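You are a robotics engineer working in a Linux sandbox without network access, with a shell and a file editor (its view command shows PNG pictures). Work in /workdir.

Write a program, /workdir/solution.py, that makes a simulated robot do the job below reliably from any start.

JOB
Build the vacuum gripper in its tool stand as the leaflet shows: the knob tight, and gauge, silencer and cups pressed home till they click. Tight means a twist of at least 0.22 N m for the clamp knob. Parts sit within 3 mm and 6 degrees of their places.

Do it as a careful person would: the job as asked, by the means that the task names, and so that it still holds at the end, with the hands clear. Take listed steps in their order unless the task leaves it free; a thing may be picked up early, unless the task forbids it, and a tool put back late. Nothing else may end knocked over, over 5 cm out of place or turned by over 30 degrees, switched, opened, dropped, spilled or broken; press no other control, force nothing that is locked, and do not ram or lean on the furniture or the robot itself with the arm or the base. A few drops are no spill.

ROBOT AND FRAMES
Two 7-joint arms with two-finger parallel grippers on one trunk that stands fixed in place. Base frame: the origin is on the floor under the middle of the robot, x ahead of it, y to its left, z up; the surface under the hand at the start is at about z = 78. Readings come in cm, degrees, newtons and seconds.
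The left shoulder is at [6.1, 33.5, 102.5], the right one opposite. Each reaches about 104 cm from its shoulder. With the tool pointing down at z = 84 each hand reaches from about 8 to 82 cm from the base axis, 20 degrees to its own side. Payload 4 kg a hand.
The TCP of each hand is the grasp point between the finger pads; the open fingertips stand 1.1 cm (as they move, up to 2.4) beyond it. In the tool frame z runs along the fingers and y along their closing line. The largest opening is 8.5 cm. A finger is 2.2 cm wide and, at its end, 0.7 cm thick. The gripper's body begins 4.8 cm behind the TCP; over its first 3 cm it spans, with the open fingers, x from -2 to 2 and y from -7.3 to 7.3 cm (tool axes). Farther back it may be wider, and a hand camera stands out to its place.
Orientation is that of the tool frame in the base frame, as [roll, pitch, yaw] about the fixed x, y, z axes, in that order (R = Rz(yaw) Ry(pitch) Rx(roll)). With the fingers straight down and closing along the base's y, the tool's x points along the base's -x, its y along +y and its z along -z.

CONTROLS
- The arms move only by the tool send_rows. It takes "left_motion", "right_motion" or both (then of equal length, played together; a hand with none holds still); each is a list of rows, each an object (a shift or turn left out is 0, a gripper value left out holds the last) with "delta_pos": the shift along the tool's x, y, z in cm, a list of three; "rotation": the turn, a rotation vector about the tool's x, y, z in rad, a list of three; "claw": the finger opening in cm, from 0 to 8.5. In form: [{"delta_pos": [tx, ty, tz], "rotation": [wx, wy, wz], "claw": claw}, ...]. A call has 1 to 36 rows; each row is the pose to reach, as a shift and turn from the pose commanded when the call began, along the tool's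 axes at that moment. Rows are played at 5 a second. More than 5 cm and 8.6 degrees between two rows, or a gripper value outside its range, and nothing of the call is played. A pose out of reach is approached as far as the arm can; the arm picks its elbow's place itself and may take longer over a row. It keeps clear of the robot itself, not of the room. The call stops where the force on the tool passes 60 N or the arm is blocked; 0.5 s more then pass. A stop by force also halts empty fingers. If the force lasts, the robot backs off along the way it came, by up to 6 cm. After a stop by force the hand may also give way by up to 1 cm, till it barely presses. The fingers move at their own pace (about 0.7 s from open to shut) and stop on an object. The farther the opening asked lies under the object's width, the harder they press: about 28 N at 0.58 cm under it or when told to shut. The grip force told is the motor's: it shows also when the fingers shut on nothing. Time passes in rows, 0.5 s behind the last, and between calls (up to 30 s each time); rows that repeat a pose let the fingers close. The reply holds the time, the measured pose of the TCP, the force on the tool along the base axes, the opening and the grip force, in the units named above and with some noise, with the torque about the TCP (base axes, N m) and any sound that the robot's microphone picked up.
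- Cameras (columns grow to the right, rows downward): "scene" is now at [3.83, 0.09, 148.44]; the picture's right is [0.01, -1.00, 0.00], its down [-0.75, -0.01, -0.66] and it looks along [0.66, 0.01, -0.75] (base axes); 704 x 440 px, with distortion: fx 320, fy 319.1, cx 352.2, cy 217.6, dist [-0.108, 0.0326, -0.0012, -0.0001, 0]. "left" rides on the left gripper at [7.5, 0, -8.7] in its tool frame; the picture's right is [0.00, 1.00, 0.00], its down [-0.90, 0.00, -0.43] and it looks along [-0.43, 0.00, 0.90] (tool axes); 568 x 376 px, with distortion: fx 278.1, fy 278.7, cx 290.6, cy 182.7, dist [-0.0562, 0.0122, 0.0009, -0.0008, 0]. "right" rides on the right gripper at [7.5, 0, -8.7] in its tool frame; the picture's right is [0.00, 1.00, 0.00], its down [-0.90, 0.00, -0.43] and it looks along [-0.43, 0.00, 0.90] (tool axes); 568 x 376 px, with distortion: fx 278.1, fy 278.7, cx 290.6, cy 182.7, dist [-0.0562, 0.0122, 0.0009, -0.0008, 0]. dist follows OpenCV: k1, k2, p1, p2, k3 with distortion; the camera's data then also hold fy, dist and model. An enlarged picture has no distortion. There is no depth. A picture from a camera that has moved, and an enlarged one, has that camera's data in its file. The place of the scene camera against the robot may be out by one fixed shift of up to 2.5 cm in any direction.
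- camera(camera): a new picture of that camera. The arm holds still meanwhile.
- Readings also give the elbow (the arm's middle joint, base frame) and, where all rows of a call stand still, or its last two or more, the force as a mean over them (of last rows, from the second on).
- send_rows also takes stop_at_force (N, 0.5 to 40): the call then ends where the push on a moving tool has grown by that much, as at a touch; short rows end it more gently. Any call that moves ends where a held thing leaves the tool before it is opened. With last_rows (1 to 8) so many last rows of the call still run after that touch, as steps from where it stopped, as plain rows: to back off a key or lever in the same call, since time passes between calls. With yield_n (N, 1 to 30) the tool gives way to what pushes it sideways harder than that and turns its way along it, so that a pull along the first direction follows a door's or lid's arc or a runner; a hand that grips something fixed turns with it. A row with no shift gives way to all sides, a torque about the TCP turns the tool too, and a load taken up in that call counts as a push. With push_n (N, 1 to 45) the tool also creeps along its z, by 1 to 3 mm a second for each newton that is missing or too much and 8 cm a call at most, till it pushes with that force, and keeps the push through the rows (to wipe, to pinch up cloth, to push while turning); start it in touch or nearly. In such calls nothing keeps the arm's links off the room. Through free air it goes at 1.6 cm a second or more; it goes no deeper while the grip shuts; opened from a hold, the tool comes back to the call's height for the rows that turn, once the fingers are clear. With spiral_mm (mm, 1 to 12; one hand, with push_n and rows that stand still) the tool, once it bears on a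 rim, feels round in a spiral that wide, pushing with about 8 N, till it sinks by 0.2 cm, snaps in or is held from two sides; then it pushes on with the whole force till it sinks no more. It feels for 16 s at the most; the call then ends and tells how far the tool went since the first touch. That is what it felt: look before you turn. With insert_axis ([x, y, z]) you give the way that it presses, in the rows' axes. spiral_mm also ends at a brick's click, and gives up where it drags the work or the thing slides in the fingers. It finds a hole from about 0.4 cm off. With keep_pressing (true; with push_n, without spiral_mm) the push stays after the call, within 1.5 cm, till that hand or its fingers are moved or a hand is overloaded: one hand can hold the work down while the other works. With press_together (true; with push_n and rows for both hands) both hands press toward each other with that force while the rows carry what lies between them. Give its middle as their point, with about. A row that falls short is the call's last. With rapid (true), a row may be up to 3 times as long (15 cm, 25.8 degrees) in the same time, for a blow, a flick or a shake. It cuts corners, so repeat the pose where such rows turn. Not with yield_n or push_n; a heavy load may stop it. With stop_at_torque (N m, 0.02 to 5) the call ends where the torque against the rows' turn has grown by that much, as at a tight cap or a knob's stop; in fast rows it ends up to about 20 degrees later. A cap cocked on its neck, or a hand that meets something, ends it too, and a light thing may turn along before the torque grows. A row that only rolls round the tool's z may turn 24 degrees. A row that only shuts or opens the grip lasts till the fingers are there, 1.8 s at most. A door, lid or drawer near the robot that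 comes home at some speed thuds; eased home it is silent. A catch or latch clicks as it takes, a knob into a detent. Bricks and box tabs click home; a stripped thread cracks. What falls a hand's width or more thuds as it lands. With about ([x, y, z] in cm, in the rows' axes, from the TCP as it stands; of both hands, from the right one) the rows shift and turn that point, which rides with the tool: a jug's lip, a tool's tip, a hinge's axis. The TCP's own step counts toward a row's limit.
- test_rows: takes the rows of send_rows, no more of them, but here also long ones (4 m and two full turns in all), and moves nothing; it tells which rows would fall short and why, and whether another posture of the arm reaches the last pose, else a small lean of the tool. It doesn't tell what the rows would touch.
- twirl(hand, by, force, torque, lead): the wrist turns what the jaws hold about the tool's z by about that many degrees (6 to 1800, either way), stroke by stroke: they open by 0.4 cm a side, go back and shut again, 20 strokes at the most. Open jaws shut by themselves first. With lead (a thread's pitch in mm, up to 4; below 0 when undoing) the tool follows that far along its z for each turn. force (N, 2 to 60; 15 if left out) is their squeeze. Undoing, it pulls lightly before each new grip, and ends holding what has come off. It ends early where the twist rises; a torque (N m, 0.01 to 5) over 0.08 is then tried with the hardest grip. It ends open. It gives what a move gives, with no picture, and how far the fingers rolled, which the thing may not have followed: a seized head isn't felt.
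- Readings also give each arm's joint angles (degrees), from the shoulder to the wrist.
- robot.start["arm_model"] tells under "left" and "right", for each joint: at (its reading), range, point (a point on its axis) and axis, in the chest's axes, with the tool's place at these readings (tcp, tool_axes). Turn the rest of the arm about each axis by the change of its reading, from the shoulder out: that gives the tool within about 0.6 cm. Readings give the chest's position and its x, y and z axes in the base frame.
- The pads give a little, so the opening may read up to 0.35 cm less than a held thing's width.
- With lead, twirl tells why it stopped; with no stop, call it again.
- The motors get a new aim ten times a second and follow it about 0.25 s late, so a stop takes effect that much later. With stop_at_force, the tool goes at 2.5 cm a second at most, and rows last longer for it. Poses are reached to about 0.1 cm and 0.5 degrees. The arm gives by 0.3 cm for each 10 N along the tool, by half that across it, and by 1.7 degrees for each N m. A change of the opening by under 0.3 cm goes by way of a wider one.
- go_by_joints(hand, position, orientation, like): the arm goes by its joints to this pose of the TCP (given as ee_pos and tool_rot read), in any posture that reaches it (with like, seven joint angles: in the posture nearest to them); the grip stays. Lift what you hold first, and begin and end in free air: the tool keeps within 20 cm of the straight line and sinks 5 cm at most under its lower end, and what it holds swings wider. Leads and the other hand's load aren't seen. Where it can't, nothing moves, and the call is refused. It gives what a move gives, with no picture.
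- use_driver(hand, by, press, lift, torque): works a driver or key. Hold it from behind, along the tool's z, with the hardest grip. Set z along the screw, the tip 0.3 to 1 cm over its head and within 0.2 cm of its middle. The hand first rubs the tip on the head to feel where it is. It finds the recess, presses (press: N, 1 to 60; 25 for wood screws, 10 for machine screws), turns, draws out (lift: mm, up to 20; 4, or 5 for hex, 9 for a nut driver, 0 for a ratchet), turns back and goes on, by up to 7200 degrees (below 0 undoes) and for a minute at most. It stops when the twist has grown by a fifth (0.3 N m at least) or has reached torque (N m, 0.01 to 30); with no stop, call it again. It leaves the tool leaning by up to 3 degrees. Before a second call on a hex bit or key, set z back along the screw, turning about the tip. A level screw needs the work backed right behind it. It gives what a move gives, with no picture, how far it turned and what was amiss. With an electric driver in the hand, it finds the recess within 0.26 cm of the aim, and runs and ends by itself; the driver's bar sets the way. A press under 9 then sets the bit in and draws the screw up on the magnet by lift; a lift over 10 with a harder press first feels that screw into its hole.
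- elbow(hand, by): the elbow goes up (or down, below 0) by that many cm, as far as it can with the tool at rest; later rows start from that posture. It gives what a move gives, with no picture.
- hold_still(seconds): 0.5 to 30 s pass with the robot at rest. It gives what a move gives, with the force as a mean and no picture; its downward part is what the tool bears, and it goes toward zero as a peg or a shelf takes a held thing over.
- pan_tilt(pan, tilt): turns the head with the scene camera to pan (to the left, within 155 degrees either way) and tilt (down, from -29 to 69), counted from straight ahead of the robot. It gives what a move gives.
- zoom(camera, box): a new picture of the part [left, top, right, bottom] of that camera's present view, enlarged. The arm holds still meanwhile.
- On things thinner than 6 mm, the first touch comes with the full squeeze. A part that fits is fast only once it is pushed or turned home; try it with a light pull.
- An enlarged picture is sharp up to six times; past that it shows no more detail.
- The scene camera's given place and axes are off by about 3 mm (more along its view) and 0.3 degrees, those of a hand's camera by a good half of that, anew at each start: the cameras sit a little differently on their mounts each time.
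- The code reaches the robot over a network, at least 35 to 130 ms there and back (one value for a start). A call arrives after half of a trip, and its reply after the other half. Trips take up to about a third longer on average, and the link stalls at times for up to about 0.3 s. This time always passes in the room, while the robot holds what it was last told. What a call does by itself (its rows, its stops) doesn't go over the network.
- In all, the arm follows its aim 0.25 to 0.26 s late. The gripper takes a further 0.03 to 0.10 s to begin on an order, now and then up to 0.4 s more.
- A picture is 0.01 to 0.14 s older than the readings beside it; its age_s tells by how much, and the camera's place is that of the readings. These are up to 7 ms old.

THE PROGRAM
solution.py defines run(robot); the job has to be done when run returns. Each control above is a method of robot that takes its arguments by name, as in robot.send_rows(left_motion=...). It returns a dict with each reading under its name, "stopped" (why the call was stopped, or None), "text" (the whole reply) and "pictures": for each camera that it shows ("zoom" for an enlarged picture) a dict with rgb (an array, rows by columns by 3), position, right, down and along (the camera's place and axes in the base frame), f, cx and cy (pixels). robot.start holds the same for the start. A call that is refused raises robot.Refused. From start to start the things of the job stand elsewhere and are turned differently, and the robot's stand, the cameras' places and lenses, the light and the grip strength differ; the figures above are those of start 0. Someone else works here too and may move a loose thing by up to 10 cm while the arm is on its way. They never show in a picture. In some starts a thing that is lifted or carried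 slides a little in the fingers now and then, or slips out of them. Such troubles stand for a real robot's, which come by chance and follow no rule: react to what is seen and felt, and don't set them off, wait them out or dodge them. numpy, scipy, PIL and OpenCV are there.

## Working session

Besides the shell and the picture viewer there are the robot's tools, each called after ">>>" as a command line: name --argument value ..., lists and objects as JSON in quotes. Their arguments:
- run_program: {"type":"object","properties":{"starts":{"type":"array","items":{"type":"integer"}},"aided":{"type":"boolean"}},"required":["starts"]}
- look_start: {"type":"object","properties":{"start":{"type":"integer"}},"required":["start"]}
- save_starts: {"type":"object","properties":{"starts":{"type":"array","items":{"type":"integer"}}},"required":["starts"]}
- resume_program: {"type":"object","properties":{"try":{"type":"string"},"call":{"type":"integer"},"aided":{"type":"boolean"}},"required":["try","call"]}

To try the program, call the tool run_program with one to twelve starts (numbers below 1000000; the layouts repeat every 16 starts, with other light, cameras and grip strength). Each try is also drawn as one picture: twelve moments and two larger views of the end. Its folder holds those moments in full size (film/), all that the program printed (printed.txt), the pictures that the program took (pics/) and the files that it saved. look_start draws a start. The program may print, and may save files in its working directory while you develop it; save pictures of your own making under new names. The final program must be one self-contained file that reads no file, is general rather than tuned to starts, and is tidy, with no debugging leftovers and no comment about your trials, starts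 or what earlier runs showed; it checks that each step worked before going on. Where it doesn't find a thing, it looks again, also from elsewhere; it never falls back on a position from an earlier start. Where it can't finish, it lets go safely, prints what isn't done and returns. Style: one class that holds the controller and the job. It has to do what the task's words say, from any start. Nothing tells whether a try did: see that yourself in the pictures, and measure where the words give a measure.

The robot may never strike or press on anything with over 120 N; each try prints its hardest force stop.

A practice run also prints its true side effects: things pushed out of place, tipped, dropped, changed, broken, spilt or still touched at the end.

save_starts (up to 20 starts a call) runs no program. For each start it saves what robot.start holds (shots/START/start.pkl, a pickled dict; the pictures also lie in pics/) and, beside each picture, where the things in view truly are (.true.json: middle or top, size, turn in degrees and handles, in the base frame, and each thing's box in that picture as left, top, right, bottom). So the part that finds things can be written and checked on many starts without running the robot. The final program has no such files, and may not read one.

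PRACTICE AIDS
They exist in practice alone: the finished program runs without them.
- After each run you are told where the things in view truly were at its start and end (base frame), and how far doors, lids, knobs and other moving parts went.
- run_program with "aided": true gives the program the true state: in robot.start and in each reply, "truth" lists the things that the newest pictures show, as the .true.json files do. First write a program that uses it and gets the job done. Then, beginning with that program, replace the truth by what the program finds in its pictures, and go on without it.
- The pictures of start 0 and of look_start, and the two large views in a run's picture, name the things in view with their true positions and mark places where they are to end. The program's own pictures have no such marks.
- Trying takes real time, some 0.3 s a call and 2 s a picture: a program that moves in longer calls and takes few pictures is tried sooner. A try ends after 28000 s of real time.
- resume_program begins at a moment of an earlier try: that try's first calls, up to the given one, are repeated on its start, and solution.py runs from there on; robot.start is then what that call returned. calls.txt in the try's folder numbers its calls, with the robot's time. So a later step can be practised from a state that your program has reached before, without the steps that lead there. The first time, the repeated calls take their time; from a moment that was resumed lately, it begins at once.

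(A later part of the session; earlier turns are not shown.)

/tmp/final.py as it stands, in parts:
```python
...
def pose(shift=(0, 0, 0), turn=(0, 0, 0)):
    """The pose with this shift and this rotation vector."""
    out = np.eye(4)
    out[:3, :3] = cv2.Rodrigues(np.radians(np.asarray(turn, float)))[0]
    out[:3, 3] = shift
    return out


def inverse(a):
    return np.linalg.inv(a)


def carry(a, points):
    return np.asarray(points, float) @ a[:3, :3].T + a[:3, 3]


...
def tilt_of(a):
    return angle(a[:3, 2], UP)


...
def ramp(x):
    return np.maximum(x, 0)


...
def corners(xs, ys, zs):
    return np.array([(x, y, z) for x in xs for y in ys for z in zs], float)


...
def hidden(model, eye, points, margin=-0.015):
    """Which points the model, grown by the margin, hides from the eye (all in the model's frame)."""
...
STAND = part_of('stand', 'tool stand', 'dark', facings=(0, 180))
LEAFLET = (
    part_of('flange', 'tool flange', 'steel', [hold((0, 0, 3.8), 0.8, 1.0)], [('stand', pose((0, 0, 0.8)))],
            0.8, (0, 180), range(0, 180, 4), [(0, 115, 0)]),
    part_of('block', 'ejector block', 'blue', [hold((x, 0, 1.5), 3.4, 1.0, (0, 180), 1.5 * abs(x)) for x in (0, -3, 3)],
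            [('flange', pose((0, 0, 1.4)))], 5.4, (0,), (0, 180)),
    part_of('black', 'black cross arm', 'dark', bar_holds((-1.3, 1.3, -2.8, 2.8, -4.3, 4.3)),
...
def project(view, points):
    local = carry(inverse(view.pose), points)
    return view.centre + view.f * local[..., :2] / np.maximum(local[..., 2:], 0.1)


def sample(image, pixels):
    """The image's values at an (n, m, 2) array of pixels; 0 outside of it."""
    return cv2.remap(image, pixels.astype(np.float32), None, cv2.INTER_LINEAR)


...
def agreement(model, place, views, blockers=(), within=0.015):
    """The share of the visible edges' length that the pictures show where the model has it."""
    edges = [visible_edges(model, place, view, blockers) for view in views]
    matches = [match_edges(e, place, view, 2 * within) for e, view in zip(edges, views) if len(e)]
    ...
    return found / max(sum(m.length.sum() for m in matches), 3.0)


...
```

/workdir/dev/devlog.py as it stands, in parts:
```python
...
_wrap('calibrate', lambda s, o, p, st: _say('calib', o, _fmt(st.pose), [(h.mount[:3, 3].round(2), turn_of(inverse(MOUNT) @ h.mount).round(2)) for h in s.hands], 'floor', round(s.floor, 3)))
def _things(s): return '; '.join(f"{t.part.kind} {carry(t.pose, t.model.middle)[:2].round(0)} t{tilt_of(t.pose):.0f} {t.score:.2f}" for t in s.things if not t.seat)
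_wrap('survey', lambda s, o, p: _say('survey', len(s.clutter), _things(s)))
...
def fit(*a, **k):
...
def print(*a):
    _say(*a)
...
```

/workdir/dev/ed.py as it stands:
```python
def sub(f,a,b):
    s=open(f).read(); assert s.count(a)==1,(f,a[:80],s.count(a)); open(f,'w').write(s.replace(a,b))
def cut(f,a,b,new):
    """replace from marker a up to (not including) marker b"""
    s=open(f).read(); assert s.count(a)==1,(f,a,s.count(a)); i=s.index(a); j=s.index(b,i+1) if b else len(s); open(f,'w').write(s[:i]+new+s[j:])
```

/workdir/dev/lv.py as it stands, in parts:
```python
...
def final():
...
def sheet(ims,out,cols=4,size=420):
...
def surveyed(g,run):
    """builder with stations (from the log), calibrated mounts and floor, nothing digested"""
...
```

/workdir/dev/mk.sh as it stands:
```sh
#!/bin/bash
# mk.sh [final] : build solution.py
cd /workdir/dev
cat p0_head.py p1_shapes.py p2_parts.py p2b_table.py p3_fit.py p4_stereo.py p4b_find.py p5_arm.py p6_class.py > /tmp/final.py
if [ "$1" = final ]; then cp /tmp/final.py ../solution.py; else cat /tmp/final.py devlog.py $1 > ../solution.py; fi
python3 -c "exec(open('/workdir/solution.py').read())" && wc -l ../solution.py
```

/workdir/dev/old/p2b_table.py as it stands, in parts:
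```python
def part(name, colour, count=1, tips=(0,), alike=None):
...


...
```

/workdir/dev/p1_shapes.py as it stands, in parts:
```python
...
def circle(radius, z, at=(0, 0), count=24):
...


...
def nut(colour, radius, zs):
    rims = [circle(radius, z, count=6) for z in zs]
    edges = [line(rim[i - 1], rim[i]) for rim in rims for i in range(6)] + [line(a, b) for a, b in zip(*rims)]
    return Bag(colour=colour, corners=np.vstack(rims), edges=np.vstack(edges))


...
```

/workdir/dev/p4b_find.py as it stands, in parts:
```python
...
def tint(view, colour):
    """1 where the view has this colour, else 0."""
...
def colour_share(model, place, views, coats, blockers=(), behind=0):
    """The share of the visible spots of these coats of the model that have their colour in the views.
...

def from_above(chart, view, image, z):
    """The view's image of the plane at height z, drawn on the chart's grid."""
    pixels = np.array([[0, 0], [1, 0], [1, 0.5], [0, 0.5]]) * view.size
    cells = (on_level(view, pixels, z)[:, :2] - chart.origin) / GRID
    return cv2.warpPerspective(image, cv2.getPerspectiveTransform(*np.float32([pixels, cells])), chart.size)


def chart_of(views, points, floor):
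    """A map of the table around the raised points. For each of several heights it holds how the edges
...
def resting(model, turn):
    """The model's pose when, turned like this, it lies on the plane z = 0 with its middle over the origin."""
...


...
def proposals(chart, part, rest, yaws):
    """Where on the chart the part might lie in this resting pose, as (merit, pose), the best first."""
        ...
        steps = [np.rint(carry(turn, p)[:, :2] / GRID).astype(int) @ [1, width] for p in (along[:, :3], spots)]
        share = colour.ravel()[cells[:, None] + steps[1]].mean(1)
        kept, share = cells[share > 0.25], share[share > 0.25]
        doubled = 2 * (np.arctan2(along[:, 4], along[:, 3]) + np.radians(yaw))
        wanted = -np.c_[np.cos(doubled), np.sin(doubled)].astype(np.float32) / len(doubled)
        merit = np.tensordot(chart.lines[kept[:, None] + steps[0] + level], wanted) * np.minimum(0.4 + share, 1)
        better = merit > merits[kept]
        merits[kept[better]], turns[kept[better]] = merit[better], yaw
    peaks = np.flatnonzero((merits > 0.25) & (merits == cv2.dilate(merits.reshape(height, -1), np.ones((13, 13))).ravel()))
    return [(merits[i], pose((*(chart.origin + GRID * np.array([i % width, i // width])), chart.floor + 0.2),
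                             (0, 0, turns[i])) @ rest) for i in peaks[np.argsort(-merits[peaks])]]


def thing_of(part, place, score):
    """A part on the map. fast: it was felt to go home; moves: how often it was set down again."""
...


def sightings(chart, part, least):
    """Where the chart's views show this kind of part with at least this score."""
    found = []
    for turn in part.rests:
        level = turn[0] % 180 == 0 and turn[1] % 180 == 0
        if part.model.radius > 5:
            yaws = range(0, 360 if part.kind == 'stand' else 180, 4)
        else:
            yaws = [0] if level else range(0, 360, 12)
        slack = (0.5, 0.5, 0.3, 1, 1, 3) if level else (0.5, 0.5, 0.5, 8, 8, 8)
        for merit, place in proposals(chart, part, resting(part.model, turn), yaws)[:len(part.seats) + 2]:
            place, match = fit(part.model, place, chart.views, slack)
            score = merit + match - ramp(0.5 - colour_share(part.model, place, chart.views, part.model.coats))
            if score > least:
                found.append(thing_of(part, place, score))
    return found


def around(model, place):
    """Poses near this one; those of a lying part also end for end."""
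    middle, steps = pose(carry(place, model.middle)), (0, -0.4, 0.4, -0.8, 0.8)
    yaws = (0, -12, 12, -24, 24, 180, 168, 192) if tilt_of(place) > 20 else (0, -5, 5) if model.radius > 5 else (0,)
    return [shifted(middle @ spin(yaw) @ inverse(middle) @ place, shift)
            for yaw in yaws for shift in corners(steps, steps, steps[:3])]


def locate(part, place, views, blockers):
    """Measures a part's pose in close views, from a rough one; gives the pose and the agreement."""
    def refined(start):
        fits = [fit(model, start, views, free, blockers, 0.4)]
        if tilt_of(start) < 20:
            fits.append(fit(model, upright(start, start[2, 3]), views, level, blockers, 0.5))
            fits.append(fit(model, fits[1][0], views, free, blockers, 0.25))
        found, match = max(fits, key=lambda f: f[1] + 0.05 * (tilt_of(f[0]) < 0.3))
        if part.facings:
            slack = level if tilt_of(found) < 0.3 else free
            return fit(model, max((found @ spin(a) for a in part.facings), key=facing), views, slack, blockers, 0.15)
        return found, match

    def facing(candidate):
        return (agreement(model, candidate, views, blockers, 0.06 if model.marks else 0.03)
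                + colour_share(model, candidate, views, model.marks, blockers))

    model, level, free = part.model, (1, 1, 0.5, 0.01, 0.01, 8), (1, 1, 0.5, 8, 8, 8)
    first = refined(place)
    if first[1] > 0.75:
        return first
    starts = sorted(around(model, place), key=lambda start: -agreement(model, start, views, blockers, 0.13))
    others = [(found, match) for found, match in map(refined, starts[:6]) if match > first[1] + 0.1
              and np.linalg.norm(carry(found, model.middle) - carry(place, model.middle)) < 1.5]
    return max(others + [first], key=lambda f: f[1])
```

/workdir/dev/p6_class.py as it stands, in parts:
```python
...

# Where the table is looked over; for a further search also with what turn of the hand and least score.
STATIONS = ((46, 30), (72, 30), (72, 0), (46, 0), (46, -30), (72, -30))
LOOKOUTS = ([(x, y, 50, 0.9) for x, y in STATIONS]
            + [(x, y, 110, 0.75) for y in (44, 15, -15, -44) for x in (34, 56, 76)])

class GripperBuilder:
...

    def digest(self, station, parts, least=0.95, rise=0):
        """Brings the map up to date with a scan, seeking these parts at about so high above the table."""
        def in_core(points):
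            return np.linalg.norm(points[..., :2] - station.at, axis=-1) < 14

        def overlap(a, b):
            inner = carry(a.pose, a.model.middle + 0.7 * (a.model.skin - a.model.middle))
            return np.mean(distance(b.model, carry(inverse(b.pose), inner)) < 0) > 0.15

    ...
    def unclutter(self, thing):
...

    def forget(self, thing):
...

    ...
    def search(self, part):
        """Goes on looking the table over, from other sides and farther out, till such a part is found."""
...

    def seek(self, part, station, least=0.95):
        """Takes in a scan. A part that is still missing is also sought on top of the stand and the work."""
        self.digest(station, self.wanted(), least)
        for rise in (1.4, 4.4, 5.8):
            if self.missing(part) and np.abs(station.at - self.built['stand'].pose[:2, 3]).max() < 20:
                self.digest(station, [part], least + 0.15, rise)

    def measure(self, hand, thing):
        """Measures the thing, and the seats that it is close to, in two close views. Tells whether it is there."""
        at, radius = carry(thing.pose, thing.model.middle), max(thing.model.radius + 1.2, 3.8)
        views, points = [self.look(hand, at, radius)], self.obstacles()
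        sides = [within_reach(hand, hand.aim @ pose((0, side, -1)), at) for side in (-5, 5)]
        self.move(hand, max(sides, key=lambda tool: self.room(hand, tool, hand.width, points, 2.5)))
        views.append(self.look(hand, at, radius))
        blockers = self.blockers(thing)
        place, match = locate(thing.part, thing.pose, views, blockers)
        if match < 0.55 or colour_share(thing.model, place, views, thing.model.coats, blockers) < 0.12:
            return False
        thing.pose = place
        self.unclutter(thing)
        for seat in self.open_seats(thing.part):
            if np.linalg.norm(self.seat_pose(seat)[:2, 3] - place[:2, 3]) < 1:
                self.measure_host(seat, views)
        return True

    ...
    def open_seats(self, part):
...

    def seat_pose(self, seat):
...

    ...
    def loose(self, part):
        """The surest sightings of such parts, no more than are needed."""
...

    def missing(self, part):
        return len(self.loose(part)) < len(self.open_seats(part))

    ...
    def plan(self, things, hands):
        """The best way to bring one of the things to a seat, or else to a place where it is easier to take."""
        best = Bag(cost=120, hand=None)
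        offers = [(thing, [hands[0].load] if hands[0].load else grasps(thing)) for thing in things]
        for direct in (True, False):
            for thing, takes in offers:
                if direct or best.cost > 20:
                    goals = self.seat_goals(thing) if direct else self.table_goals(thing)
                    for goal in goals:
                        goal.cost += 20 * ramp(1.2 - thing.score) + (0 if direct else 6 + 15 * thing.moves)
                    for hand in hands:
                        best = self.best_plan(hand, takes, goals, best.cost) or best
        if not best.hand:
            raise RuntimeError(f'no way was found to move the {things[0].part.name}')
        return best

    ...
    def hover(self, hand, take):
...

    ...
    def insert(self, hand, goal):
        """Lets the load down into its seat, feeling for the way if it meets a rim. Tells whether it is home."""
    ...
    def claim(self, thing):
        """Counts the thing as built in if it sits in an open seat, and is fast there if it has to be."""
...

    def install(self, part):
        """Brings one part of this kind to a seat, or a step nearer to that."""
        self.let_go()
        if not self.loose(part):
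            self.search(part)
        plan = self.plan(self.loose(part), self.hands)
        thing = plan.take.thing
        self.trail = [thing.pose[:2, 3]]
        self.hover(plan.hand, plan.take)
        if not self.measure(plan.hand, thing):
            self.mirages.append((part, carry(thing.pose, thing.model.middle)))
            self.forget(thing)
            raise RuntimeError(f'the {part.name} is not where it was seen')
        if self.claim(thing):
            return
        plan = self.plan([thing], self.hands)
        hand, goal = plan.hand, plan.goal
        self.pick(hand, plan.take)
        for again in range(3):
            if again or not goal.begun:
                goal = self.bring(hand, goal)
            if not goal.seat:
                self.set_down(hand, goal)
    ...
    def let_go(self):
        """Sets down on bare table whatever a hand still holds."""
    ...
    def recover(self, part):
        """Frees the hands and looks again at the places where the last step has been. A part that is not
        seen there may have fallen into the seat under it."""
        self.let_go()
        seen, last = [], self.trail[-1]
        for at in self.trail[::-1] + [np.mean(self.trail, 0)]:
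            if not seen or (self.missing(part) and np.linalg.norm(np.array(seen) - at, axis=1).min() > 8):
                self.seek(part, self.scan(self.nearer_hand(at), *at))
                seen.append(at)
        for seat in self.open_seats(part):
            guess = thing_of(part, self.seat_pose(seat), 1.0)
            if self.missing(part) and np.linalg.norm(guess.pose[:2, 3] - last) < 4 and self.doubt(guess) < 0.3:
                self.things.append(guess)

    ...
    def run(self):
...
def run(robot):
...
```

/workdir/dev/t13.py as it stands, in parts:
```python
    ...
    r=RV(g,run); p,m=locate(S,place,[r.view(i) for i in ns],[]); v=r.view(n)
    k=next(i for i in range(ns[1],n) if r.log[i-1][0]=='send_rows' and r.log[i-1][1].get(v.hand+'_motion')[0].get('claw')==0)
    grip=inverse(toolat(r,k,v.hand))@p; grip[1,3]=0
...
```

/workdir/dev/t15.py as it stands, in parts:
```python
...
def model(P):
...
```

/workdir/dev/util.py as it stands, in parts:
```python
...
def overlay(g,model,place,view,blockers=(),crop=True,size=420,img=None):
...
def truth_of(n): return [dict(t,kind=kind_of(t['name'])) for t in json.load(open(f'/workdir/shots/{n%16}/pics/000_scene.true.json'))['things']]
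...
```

```bash
cd /workdir/dev; sed -i "s/.get(v.hand+'_motion')\[0\]/.get(v.hand+'_motion',[{}])[0]/" t13.py; python3 t13.py
```

```text
018_start110 236 [55.78 -8.09 78.37] 0.87 [-0.05  0.    4.45] [-0.03  0.02  4.45] 0.5 3.5
018_start110 262 [3.298e+01 3.000e-02 7.811e+01] 0.8 [0.02 0.   4.36] [0.03 0.   4.37] 0.72 0.1
018_start97 249 [67.24 -5.75 78.08] 0.79 [0.12 0.   4.18] [0.15 0.02 4.19] 0.85 0.2
018_start105 537 [3.727e+01 4.000e-02 7.813e+01] 0.88 [0.03 0.   4.38] [0.02 0.01 4.38] 0.76 0.1
sleeve [55. 22.] t0 1.67; cup [60.  7.] t0 1.66; sleeve [61. -8.] t0 1.65; knob [81. -5.] t0 1.65; cup [53. 14.] t0 1.63; cup [ 65. -22.] t0 1.62; gauge [ 76. -25.] t1 1.62; cup [ 73. -17.] t1 1.58; block [58. 45.] t0 1.56; sleeve [ 70. -22.] t0 1.55; black [73. 40.] t1 1.31; sleeve [80.  6.] t0 1.25; orange [66. 40.] t1 1.19; flange [80. 31.] t1 1.07; sleeve [ 70. -35.] t104 1.07
knob [ 41. -13.] t0 1.75; cup [ 57. -33.] t0 1.72; sleeve [66. -2.] t0 1.70; sleeve [ 74. -13.] t0 1.65; gauge [ 63. -32.] t0 1.63; block [48. 23.] t0 1.62; cup [ 49. -23.] t0 1.62; cup [47.  5.] t0 1.57; sleeve [ 48. -31.] t0 1.52; sleeve [ 45. -42.] t0 1.47; cup [ 66. -15.] t1 1.46; silencer [67. -6.] t0 1.36; flange [69.  9.] t0 1.32; orange [60. 24.] t1 1.32; black [44. 11.] t0 1.26
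```

```bash
cd /workdir/dev; cat > t13.py <<'EOF'
from lv import *
import time
g=final(); globals().update({k:v for k,v in g.items() if not k.startswith('__')})
P={p.kind:p for p in LEAFLET}; S=P['silencer']
b=surveyed(g,'018_start105'); ims=[]
true=pose((68.7,-5.35,79.3),(0,0,-90))@pose(turn=(0,91,0))@pose((0,0,-2.1))
for st in (b.stations[2],b.stations[3]):
    pts=carry(st.views[0].pose,st.points); pts=pts[(pts[:,2]>b.floor+0.7)&(np.abs(pts[:,:2]-st.at).max(1)<22)&(pts[:,2]<b.floor+7)]
    chart=chart_of(st.views,pts,b.floor)
    print('true',agreement(S.model,true,st.views),fit(S.model,true,st.views,(.5,.5,.5,8,8,8))[1])
    for v in st.views: ims.append(overlay(g,S.model,true,v,size=300))
    for merit,place in proposals(chart,S,resting(S.model,(0,90,0)),range(0,360,12))[:4]:
        p,m=fit(S.model,place,st.views,(.5,.5,.5,8,8,8)); print(round(merit,2),carry(place,S.model.middle).round(2),place[:3,2].round(2),carry(p,S.model.middle).round(2),round(m,2),round(colour_share(S.model,p,st.views,S.model.coats),2))
sheet(ims,'/tmp/a.png',6,300)
EOF
python3 t13.py
```

```text
true 0.5644503900858294 0.5128138746345977
0.27 [68.64 -6.84 79.04] [0.1  0.99 0.  ] [68.83 -6.96 78.93] 0.44 0.61
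true 0.3172309770268233 0.3334381683622645
0.3 [68.11 -5.07 79.04] [-0.31 -0.95  0.  ] [68.07 -5.28 78.9 ] 0.48 0.48
0.28 [60.97 -7.64 79.04] [-1.  0.  0.] [60.94 -7.63 79.13] 0.53 0.44
0.28 [54.68 22.07 79.04] [-0.91 -0.41  0.  ] [54.83 21.98 78.85] 0.4 0.54
0.26 [68.11 -6.79 79.04] [0.1  0.99 0.  ] [68.09 -6.86 78.75] 0.44 0.48
```

View /tmp/a.png

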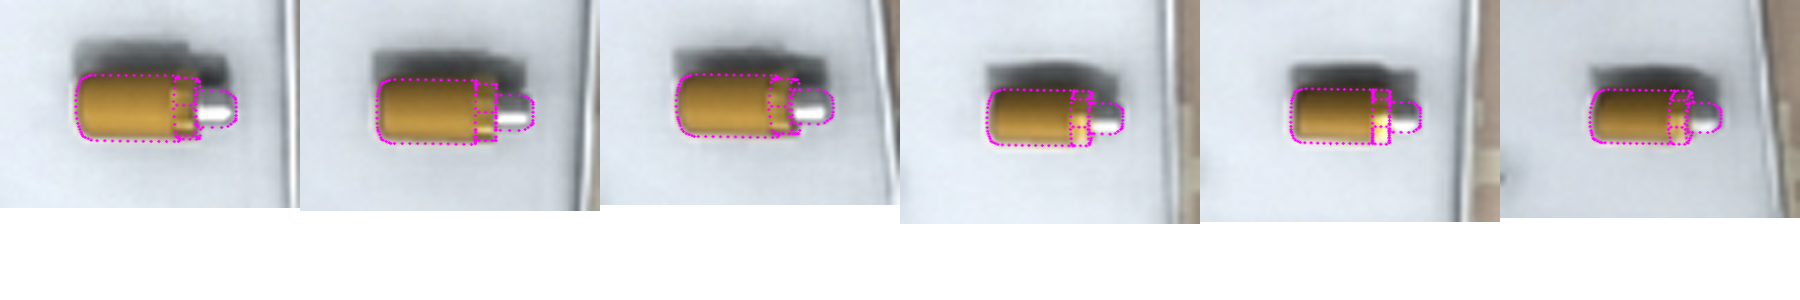

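```bash
cd /workdir/dev; python3 - <<'EOF'
from ed import *
sub('p1_shapes.py','''    rims = [circle(radius, z, count=6) for z in zs]
''','''    """A six-sided body. Its edges are faint, so they count for less than their length."""
    rims = [circle(radius, z, count=6) for z in zs]
''')
sub('p1_shapes.py',"    return Bag(colour=colour, corners=np.vstack(rims), edges=np.vstack(edges))","    return Bag(colour=colour, corners=np.vstack(rims), edges=np.vstack(edges) * np.r_[np.ones(6), 0.35, np.ones(6)])")
sub('p4b_find.py',"middle, steps = pose(carry(place, model.middle)),","middle, steps = pose(carry(place, model.skin.mean(0))),")
sub('p4b_find.py',"np.linalg.norm(carry(found, model.middle) - carry(place, model.middle)) < 1.5]","np.linalg.norm((carry(found, model.skin) - carry(place, model.skin)).mean(0)) < 1.5]")
sub('p4b_find.py',"(merits > 0.25)","(merits > 0.2)")
sub('p4b_find.py',"slack = (0.5, 0.5, 0.3, 1, 1, 3) if level else (0.5, 0.5, 0.5, 8, 8, 8)","slack = (0.5, 0.5, 0.3, 1, 1, 3) if level else (0.5, 0.5, 0.05, 4, 4, 10)")
sub('p4b_find.py',"place, match = fit(part.model, place, chart.views, slack)","place, match = fit(part.model, place, chart.views, slack, axes=np.eye(4))")
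EOF
./mk.sh; cat > t16.py <<'EOF'
import os; os.environ['OMP_NUM_THREADS']='1'
from lv import *
from multiprocessing import Pool
g=final(); globals().update({k:v for k,v in g.items() if not k.startswith('__')})
def job(run):
    b=surveyed(g,run); TT=truth_of(int(run.split('start')[1])); T=[t for t in TT if t['kind']=='stand'][0]
    st=thing_of(STAND,pose((*T['centre'][:2],b.floor),(0,0,T['yaw'])),np.inf); st.seat=True; b.things=[st]; b.built['stand']=st
    for s in b.stations: b.digest(s,LEAFLET,float(sys.argv[1]))
    good,bad=[],[]
    for t in b.things[1:]:
        mid=carry(t.pose,t.model.middle); e=min(np.linalg.norm(np.array(q['centre'])-mid) for q in TT if q['kind']==t.part.kind)
        (good if e<1.2 else bad).append(f"{t.part.kind} {mid[:2].round(0)} t{tilt_of(t.pose):.0f} {t.score:.2f} e{e:.1f}")
    return f"{run}: {len(good)} weakest {good[-2:]}\n     FALSE {bad}"
if __name__=='__main__':
    runs=sys.argv[2:] or ['018_start101','018_start105','018_start110','018_start97']
    for o in Pool(2).imap(job,runs): print(o,flush=True)
EOF
time python3 t16.py 0.65
```

```text
1569 ../solution.py
018_start101: 15 weakest ['flange [49. -5.] t0 1.25 e0.0', 'orange [67. 26.] t1 1.22 e0.3']
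     FALSE ['sleeve [ 70. -52.] t90 0.85 e19.8', 'sleeve [ 47. -25.] t0 0.79 e14.0', 'flange [54. 35.] t115 0.75 e40.5', 'sleeve [86. 19.] t90 0.74 e41.7', 'sleeve [ 69. -50.] t91 0.74 e17.5', 'flange [ 69. -36.] t116 0.74 e37.2', 'flange [59. 35.] t114 0.74 e41.4', 'gauge [88.  7.] t0 0.73 e51.3', 'gauge [71. 36.] t67 0.71 e68.2', 'gauge [ 68. -27.] t180 0.65 e16.1']
018_start105: 14 weakest ['orange [66. 40.] t1 1.19 e0.2', 'flange [80. 31.] t1 1.07 e0.3']
     FALSE ['sleeve [68. -7.] t89 0.96 e7.4', 'sleeve [ 70. -35.] t90 0.79 e13.6', 'flange [ 94. -39.] t118 0.77 e71.2', 'sleeve [ 49. -41.] t90 0.76 e29.0', 'gauge [ 71. -18.] t180 0.76 e8.5', 'gauge [ 74. -25.] t64 0.76 e2.1', 'sleeve [ 54. -51.] t91 0.75 e33.6', 'sleeve [ 71. -36.] t90 0.72 e15.0', 'sleeve [ 73. -46.] t0 0.72 e24.9', 'gauge [60. -7.] t0 0.72 e24.0', 'gauge [ 59. -40.] t0 0.71 e22.3', 'sleeve [ 72. -41.] t90 0.70 e19.5', 'sleeve [ 59. -38.] t90 0.70 e19.8', 'sleeve [ 73. -44.] t90 0.69 e22.6', 'sleeve [90. 34.] t90 0.67 e29.8', 'silencer [ 52. -50.] t0 0.66 e48.0', 'flange [88.  1.] t115 0.65 e30.8']
018_start110: 15 weakest ['orange [60. 39.] t0 1.20 e0.1', 'flange [48. 29.] t1 1.16 e0.4']
     FALSE ['silencer [41. -9.] t0 1.02 e14.3', 'sleeve [ 48. -34.] t90 0.91 e19.8', 'sleeve [ 68. -26.] t93 0.82 e4.4', 'sleeve [ 52. -35.] t89 0.80 e17.0', 'sleeve [ 43. -44.] t91 0.77 e29.9', 'gauge [ 56. -18.] t65 0.76 e3.5', 'sleeve [ 42. -45.] t0 0.74 e31.4', 'gauge [ 52. -37.] t0 0.73 e18.5', 'flange [ 83. -39.] t117 0.73 e77.0', 'sleeve [ 64. -38.] t90 0.72 e13.9', 'sleeve [ 64. -39.] t90 0.69 e15.4', 'sleeve [ 63. -45.] t90 0.67 e21.2', 'gauge [47. -3.] t64 0.67 e16.9', 'gauge [83. 22.] t0 0.66 e50.0']
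018_start97: 15 weakest ['orange [60. 24.] t1 1.32 e0.2', 'black [44. 11.] t0 1.26 e0.1']
     FALSE ['sleeve [68. -6.] t89 1.17 e4.8', 'gauge [ 50. -52.] t0 0.78 e24.3', 'gauge [81.  7.] t0 0.76 e43.2', 'sleeve [ 62. -53.] t91 0.73 e20.3', 'sleeve [81. 19.] t91 0.73 e25.2', 'sleeve [83. 17.] t90 0.70 e24.6', 'sleeve [ 46. -49.] t0 0.69 e7.6', 'flange [ 61. -15.] t115 0.68 e25.5', 'gauge [ 66. -43.] t65 0.67 e11.7', 'silencer [ 70. -41.] t89 0.66 e35.1']
real	2m6.484s
user	4m2.400s
sys	0m2.568s
```

```bash
cd /workdir/dev; python3 - <<'EOF'
from ed import *
sub('p4b_find.py','''def from_above(chart''','''def spill(part, place, views):
    """The share of a bright part's colour, in and around its outline, that lies outside of the outline."""
    if part.colour in ('dark', 'white', 'steel'):
        return 0.0
    steps, outside, total = np.linspace(-1, 1, 31) * (part.model.radius + 1.2), 0.0, 1.0
    for view in views:
        points = carry(place, part.model.middle) + corners(steps, steps, (0,)) @ view.pose[:3, :3].T
        eye, local = carry(inverse(place), view.pose[:3, 3]), carry(inverse(place), points)
        coloured = sample(tint(view, part.colour), project(view, points)[None])[0]
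        outside += coloured[~hidden(part.model, eye, 2 * local - eye, 0.2)].sum()
        total += coloured.sum()
    return outside / total


def from_above(chart''')
sub('p4b_find.py','''part.model.coats))
            if score > least:''','''part.model.coats))
            score -= min(ramp(spill(part, place, chart.views) - 0.1), 0.4) * (score > least)
            if score > least:''')
EOF
./mk.sh; time python3 t16.py 0.65
```

```text
1584 ../solution.py
018_start101: 15 weakest ['flange [49. -5.] t0 1.25 e0.0', 'orange [67. 26.] t1 1.22 e0.3']
     FALSE ['flange [54. 35.] t115 0.75 e40.5', 'flange [ 69. -36.] t116 0.74 e37.2', 'flange [59. 35.] t114 0.74 e41.4', 'gauge [88.  7.] t0 0.73 e51.3', 'gauge [71. 36.] t67 0.71 e68.2', 'sleeve [ 47. -25.] t0 0.69 e14.0', 'gauge [ 68. -27.] t180 0.65 e16.1']
018_start105: 14 weakest ['orange [66. 40.] t1 1.19 e0.2', 'flange [80. 31.] t1 1.07 e0.3']
     FALSE ['silencer [69. -7.] t89 0.79 e1.6', 'flange [ 94. -39.] t118 0.77 e71.2', 'gauge [ 71. -18.] t180 0.76 e8.5', 'gauge [ 74. -25.] t64 0.76 e2.1', 'gauge [60. -7.] t0 0.72 e24.0', 'gauge [ 59. -40.] t0 0.71 e22.3', 'flange [88.  1.] t115 0.65 e30.8']
018_start110: 15 weakest ['orange [60. 39.] t0 1.20 e0.1', 'flange [48. 29.] t1 1.16 e0.4']
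     FALSE ['silencer [41. -9.] t0 1.02 e14.3', 'gauge [ 56. -18.] t65 0.76 e3.5', 'gauge [ 52. -37.] t0 0.73 e18.5', 'flange [ 83. -39.] t117 0.73 e77.0', 'gauge [47. -3.] t64 0.67 e16.9', 'gauge [83. 22.] t0 0.66 e50.0']
018_start97: 15 weakest ['orange [60. 24.] t1 1.32 e0.2', 'black [44. 11.] t0 1.26 e0.1']
     FALSE ['sleeve [68. -6.] t89 0.94 e4.8', 'gauge [ 50. -52.] t0 0.78 e24.3', 'gauge [81.  7.] t0 0.76 e43.2', 'flange [ 61. -15.] t115 0.68 e25.5', 'gauge [ 66. -43.] t65 0.67 e11.7']
real	2m8.495s
user	4m8.081s
sys	0m1.948s
```

```bash
cd /workdir/dev; python3 - <<'EOF'
from ed import *
F='p6_class.py'
sub(F,"[(x, y, 50, 0.9) for x, y in STATIONS]","[(x, y, 50, 0.7) for x, y in STATIONS]")
sub(F,"(x, y, 110, 0.75)","(x, y, 110, 0.6)")
sub(F,"def digest(self, station, parts, least=0.95, rise=0):","def digest(self, station, parts, least=0.7, rise=0):")
sub(F,"def seek(self, part, station, least=0.95):","def seek(self, part, station, least=0.7):")
sub(F,"least + 0.15, rise)","least + 0.25, rise)")
sub(F,"        return len(self.loose(part)) < len(self.open_seats(part))","        return sum(thing.score > SURE for thing in self.loose(part)) < len(self.open_seats(part))")
sub(F,"        thing.pose = place\n        self.unclutter(thing)","        thing.pose, thing.score = place, max(thing.score, 1.3)\n        self.unclutter(thing)")
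sub(F,"20 * ramp(1.2 - thing.score)","40 * ramp(1.2 - thing.score)")
sub(F,"guess = thing_of(part, self.seat_pose(seat), 1.0)","guess = thing_of(part, self.seat_pose(seat), SURE)")
sub(F,"                self.things.append(guess)","                self.things.insert(0, guess)")
sub(F,"# Where the table is looked over;","SURE = 1.0  # a sighting with a higher score is seldom false\n# Where the table is looked over;")
cut(F,"    def install(self, part):","        if self.claim(thing):\n            return",'''    def approach(self, part):
        """Goes over the handiest of the sighted parts and measures it. A sighting that cannot be borne out
        is dropped, and doubted from then on."""
        self.search(part)
        things, absent = self.loose(part), False
        try:
            plan = self.plan(things, self.hands)
            things = [plan.take.thing]
            self.hover(plan.hand, plan.take)
            absent = not self.measure(plan.hand, things[0])
            if absent:
                raise RuntimeError(f'the {part.name} is not where it was seen')
            return things[0]
        finally:
            self.trail = [thing.pose[:2, 3] for thing in things]
            for thing in things:
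                if absent or thing.score <= SURE:
                    self.mirages.append((part, carry(thing.pose, thing.model.middle)))
                    self.forget(thing)

    def install(self, part):
        """Brings one part of this kind to a seat, or a step nearer to that."""
        self.let_go()
        thing = self.approach(part)
''')
sub('devlog.py',"for t in s.things if not t.seat)","for t in s.things if not t.seat and (t.score > 1 or any(t is u for u in [u for u in s.things if u.part is t.part and not u.seat][:len(t.part.seats)])))")
EOF
./mk.sh; time python3 t11.py
```

```text
1596 ../solution.py
0 flaL8/10 bloL2/5 blaL3/0 oraL5/0 knoR28/10* knoR1/0 gauR6/5 silR3/0 sleR1/0 sleR1/0 sleR3/5 sleR5/10 cupR0/0 cupR0/0 cupR2/3 cupR5/10 11s 2.2
1 flaL3/0 bloL0/0 blaL2/0 oraL4/0 knoL0/0 gauR8/0 silR4/0 sleR0/0 sleR1/0 sleR1/0 sleR2/5 cupR0/0 cupR0/0 cupR0/0 cupR1/4 13s 2.6
2 flaL3/0 bloL0/0 blaL9/7 oraL4/0 knoL0/0 gauL8/0 silL13/20 sleL1/0 sleR3/0 sleR5/10 sleL7/5 cupL0/0 cupL1/9 cupL5/10 cupR12/20 9s 1.6
3 flaL10/15 bloL1/0 blaL1/0 oraL4/0 knoL1/0 gauR8/5 silR3/0 sleR0/0 sleR1/0 sleR1/0 sleR3/10 cupR0/0 cupR0/0 cupR1/0 cupR4/10 10s 1.8
4 flaL10/15 bloL2/5 blaL5/5 oraL4/0 knoR4/0 gauR4/0 silR6/10 sleR0/0 sleR1/0 sleR3/5 sleR5/10 cupR0/0 cupR0/0 cupR3/10 cupR7/15 10s 1.7
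5 flaL3/0 bloL0/0 blaL7/5 oraL4/0 knoR6/0 gauR4/0 silR3/0 sleR0/0 sleR1/0 sleR1/0 sleR2/5 cupR0/0 cupR0/0 cupR2/5 cupR4/10 11s 2.0
6 flaL3/0 bloL0/0 blaL4/0 oraL6/5 knoL23/5* knoL0/0 gauR12/10 silR3/0 sleR0/0 sleR1/0 sleR2/5 sleR5/10 cupR0/0 cupR0/0 cupR3/5 cupR6/15 9s 1.7
7 flaL7/10 bloL1/0 blaL1/0 oraL4/0 knoL1/0 gauR8/5 silR9/10 sleR0/0 sleR1/0 sleR2/5 sleR5/10 cupR0/0 cupR0/0 cupR1/0 cupR4/10 8s 1.5
8 flaL3/0 bloL0/0 blaL1/0 oraL4/0 knoL24/11* knoL0/0 gauR7/0 silR4/0 sleR0/0 sleR0/0 sleR1/0 sleR2/5 cupR0/0 cupR0/0 cupR1/0 cupR4/10 9s 1.5
9 flaL8/9 bloL0/0 blaL1/0 oraL4/0 knoR32/20* knoL4/0 gauR20/10 silL32/46 sleL1/0 sleL1/0 sleL10/15 sleR10/15 cupR2/5 cupL4/0 cupR11/20 cupR14/30 9s 2.0
10 flaL4/0 bloL1/0 blaL1/0 oraL4/0 knoL1/0 gauR10/10 silR10/15 sleR1/0 sleR3/5 sleR6/15 sleR10/20 cupR1/0 cupL3/0 cupR10/15 cupR11/25 7s 1.2
11 flaL3/0 bloL0/0 blaL2/0 oraL4/0 knoL27/15* knoL0/0 gauR8/0 silR4/0 sleR0/0 sleR0/0 sleR1/0 sleR3/5 cupR0/0 cupR0/0 cupR0/0 cupR3/10 8s 1.4
12 flaL3/0 bloL0/0 blaL10/11 oraL4/0 knoL0/0 gauR11/5 silR13/20 sleR2/0 sleL4/0 sleL7/15 sleR9/15 cupR1/5 cupR6/15 cupR6/15 cupR14/25 7s 1.3
13 flaL5/5 bloL0/0 blaL2/0 oraL4/0 knoL0/0 gauR32/35 silR3/0 sleR0/0 sleR1/0 sleR2/5 sleL6/5 cupR3/0 cupR1/0 cupR2/5 cupR8/15 10s 2.1
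14 flaL3/0 bloL0/0 blaL1/0 oraL4/0 knoL0/0 gauR7/0 silL6/0 sleL1/0 sleL1/0 sleL1/0 sleR4/0 cupR0/0 cupR0/0 cupR5/10 cupR6/10 6s 1.1
15 flaL3/0 bloL0/0 blaL2/0 oraL5/0 knoL3/0 gauR7/0 silR3/0 sleR0/0 sleR1/0 sleR1/0 sleR3/5 cupR0/0 cupR0/0 cupR0/0 cupR3/3 7s 1.3
real	1m15.928s
user	2m23.218s
sys	0m0.469s
```

>>> run_program --starts '[112,114,115,116,118,119,120,122,123,124,125,127]'

```text
start 112: the simulator could not run this start; take another

start 114: the simulator could not run this start; take another

start 115: the simulator could not run this start; take another

start 116: the simulator could not run this start; take another

start 118: the simulator could not run this start; take another

start 119: the simulator could not run this start; take another

start 120: the simulator could not run this start; take another

start 122: the simulator could not run this start; take another

start 123: the simulator could not run this start; take another

start 124: the program ran to its end; ended at 1350 s after 457 calls; force stops 0; side effects: none; picture: runs/019_start124/film.png
truly, at the start (base frame, cm): tool stand middle [68.0, 10.3, 78.8], turned 87.0 degrees; tool flange middle [53.4, 10.7, 81.4], turned -168.0 degrees; ejector block middle [58.8, 41.1, 79.9], turned -90.0 degrees; black cross arm middle [83.0, 36.1, 80.1], turned 120.0 degrees; orange cross arm middle [66.6, 36.5, 80.5], turned -90.0 degrees; spacer sleeve middle [60.8, -4.0, 78.9], turned 68.0 degrees; spacer sleeve middle [52.7, -14.9, 78.9], turned -125.0 degrees; spacer sleeve middle [72.4, -7.9, 79.3], turned -25.0 degrees; spacer sleeve middle [59.5, -32.8, 79.3], turned -27.0 degrees; clamp knob middle [55.1, -1.7, 78.9], turned 55.0 degrees; vacuum gauge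 middle [73.2, -23.7, 80.4], turned -17.0 degrees; bronze silencer middle [70.2, -14.8, 80.5], turned 57.0 degrees; suction cup middle [52.6, -21.6, 79.3], turned -94.0 degrees; suction cup middle [77.3, 0.7, 79.3], turned -3.0 degrees; suction cup middle [74.5, -14.6, 79.7], turned -95.0 degrees; suction cup middle [63.3, -18.1, 79.7], turned 34.0 degrees
truly, at the end (base frame, cm): tool stand middle [68.0, 10.3, 78.8], turned 87.0 degrees; tool flange middle [68.0, 10.3, 82.2], turned -94.0 degrees; ejector block middle [68.0, 10.3, 81.7], turned 86.0 degrees; black cross arm middle [68.0, 10.3, 84.7], turned -48.0 degrees; orange cross arm middle [67.9, 10.3, 84.7], turned -139.0 degrees; spacer sleeve middle [62.6, 5.5, 84.9], turned 64.0 degrees; spacer sleeve middle [73.4, 15.1, 84.9], turned -98.0 degrees; spacer sleeve middle [63.1, 15.6, 84.9], turned 83.0 degrees; spacer sleeve middle [72.8, 5.0, 84.9], turned 91.0 degrees; clamp knob middle [68.0, 10.3, 84.9], turned -165.0 degrees; vacuum gauge middle [67.7, 4.7, 83.6], turned 89.0 degrees; bronze silencer middle [68.3, 15.9, 83.7], turned 89.0 degrees; suction cup middle [73.3, 15.1, 87.2], turned -117.0 degrees; suction cup middle [63.1, 15.7, 87.2], turned 100.0 degrees; suction cup middle [72.8, 5.0, 87.2], turned -82.0 degrees; suction cup middle [62.5, 5.6, 87.2], turned 120.0 degrees
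[274] Trouble: the hand was stopped above the spacer sleeve.
[335] Trouble: the hand was stopped above the spacer sleeve.
[457] The vacuum gripper is built.
real 2400 cpu 312

start 125: the simulator could not run this start; take another

start 127: the program did not end by itself; ended at 175 s after 109 calls; force stops 0; side effects: none; picture: runs/019_start127/film.png
truly, at the start (base frame, cm): tool stand middle [62.1, -0.4, 78.8], turned -92.0 degrees; tool flange middle [54.8, 17.3, 81.8], turned -90.0 degrees; ejector block middle [53.8, 31.1, 79.9], turned -90.0 degrees; black cross arm middle [46.3, 3.5, 80.1], turned -59.0 degrees; orange cross arm middle [77.3, 27.6, 80.1], turned -78.0 degrees; spacer sleeve middle [46.4, -13.5, 78.9], turned -50.0 degrees; spacer sleeve middle [65.5, -32.7, 79.3], turned 5.0 degrees; spacer sleeve middle [67.9, -23.5, 79.3], turned -153.0 degrees; spacer sleeve middle [48.0, -35.8, 78.9], turned -130.0 degrees; clamp knob middle [71.7, 5.2, 78.9], turned 136.0 degrees; vacuum gauge middle [71.4, -34.3, 80.4], turned -109.0 degrees; bronze silencer middle [63.3, -12.6, 80.1], turned -29.0 degrees; suction cup middle [58.9, -31.7, 79.7], turned -68.0 degrees; suction cup middle [73.1, -15.6, 79.5], turned -34.0 degrees; suction cup middle [56.2, -38.8, 79.7], turned -141.0 degrees; suction cup middle [63.0, -41.2, 79.7], turned -160.0 degrees
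truly, at the end (base frame, cm): tool stand middle [62.1, -0.4, 78.8], turned -92.0 degrees; tool flange middle [54.8, 17.3, 81.8], turned -90.0 degrees; ejector block middle [53.8, 31.1, 79.9], turned -90.0 degrees; black cross arm middle [46.3, 3.5, 80.1], turned -59.0 degrees; orange cross arm middle [77.3, 27.6, 80.1], turned -78.0 degrees; spacer sleeve middle [46.4, -13.5, 78.9], turned -50.0 degrees; spacer sleeve middle [65.5, -32.7, 79.3], turned 5.0 degrees; spacer sleeve middle [67.9, -23.5, 79.3], turned -153.0 degrees; spacer sleeve middle [48.0, -35.8, 78.9], turned -130.0 degrees; clamp knob middle [71.7, 5.2, 78.9], turned 136.0 degrees; vacuum gauge middle [71.4, -34.3, 80.4], turned -109.0 degrees; bronze silencer middle [63.3, -12.6, 80.1], turned -29.0 degrees; suction cup middle [58.9, -31.7, 79.7], turned -68.0 degrees; suction cup middle [73.1, -15.6, 79.5], turned -34.0 degrees; suction cup middle [56.2, -38.8, 79.7], turned -141.0 degrees; suction cup middle [63.0, -41.2, 79.7], turned -160.0 degrees
```

```bash
cd /workdir; ls -la runs | tail -15; ls -la runs/019_start127; cat runs/019_start127/printed.txt; tail -5 runs/019_start127/calls.txt; free -m; df -h . | tail -1; ps aux --sort=-rss | head -8 | cut -c1-200; cat /sys/fs/cgroup/memory.events /sys/fs/cgroup/memory.max /sys/fs/cgroup/memory.peak 2>/dev/null
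```

```text
drwxr-xr-x  4 agent agent 4096 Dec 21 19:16 018_start105
drwxr-xr-x  4 agent agent 4096 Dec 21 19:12 018_start110
drwxr-xr-x  4 agent agent 4096 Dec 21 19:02 018_start97
drwxr-xr-x  4 agent agent 4096 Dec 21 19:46 019_start112
drwxr-xr-x  4 agent agent 4096 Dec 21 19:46 019_start114
drwxr-xr-x  4 agent agent 4096 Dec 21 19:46 019_start115
drwxr-xr-x  4 agent agent 4096 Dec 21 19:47 019_start116
drwxr-xr-x  4 agent agent 4096 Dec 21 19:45 019_start118
drwxr-xr-x  4 agent agent 4096 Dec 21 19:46 019_start119
drwxr-xr-x  4 agent agent 4096 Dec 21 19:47 019_start120
drwxr-xr-x  4 agent agent 4096 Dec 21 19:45 019_start122
drwxr-xr-x  4 agent agent 4096 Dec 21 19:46 019_start123
drwxr-xr-x  4 agent agent 4096 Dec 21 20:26 019_start124
drwxr-xr-x  4 agent agent 4096 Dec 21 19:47 019_start125
drwxr-xr-x  4 agent agent 4096 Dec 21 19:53 019_start127
total 1824
drwxr-xr-x  4 agent agent    4096 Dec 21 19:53 .
drwxr-xr-x 47 agent agent    4096 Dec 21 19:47 ..
-rw-r--r--  1 agent agent    2022 Jan  1  1970 calls.txt
drwxr-xr-x  2 agent agent    4096 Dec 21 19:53 film
-rw-r--r--  1 agent agent 1761090 Jan  1  1970 film.png
drwxr-xr-x  2 agent agent    4096 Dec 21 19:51 pics
-rw-r--r--  1 agent agent       0 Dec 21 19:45 printed.txt
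-rw-r--r--  1 agent agent   84548 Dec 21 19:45 solution.py
105 172.4 s zoom
106 173.9 s send_rows
107 174.0 s zoom
108 175.3 s send_rows
109 175.4 s zoom
               total        used        free      shared  buff/cache   available
Mem:            3987         345        3669          13         192        3641
Swap:              0           0           0
/dev/vda        252G  2.4G   79G   3% /
USER       PID %CPU %MEM    VSZ   RSS TTY      STAT START   TIME COMMAND
root         1  0.4  0.3  67904 13572 ?        S<Ll 16:27   1:10 /process_api --firecracker-init --addr 0.0.0.0:2024 --max-ws-buffer-size 32768 --block-local-connections --log-vsock-port 5002 --contro
agent     3871  0.0  0.1   7112  4228 ?        R    20:27   0:00 ps aux --sort=-rss
agent     3859  0.0  0.0   6380  3644 ?        S    20:27   0:00 bash /dev/fd/3
agent      446  0.0  0.0   6380  3580 ?        Ss   16:27   0:00 bash /dev/fd/3
agent     3873  0.0  0.0   7696  3416 ?        S    20:27   0:00 cut -c1-200
agent     3872  0.0  0.0   7696  3252 ?        S    20:27   0:00 head -8
```

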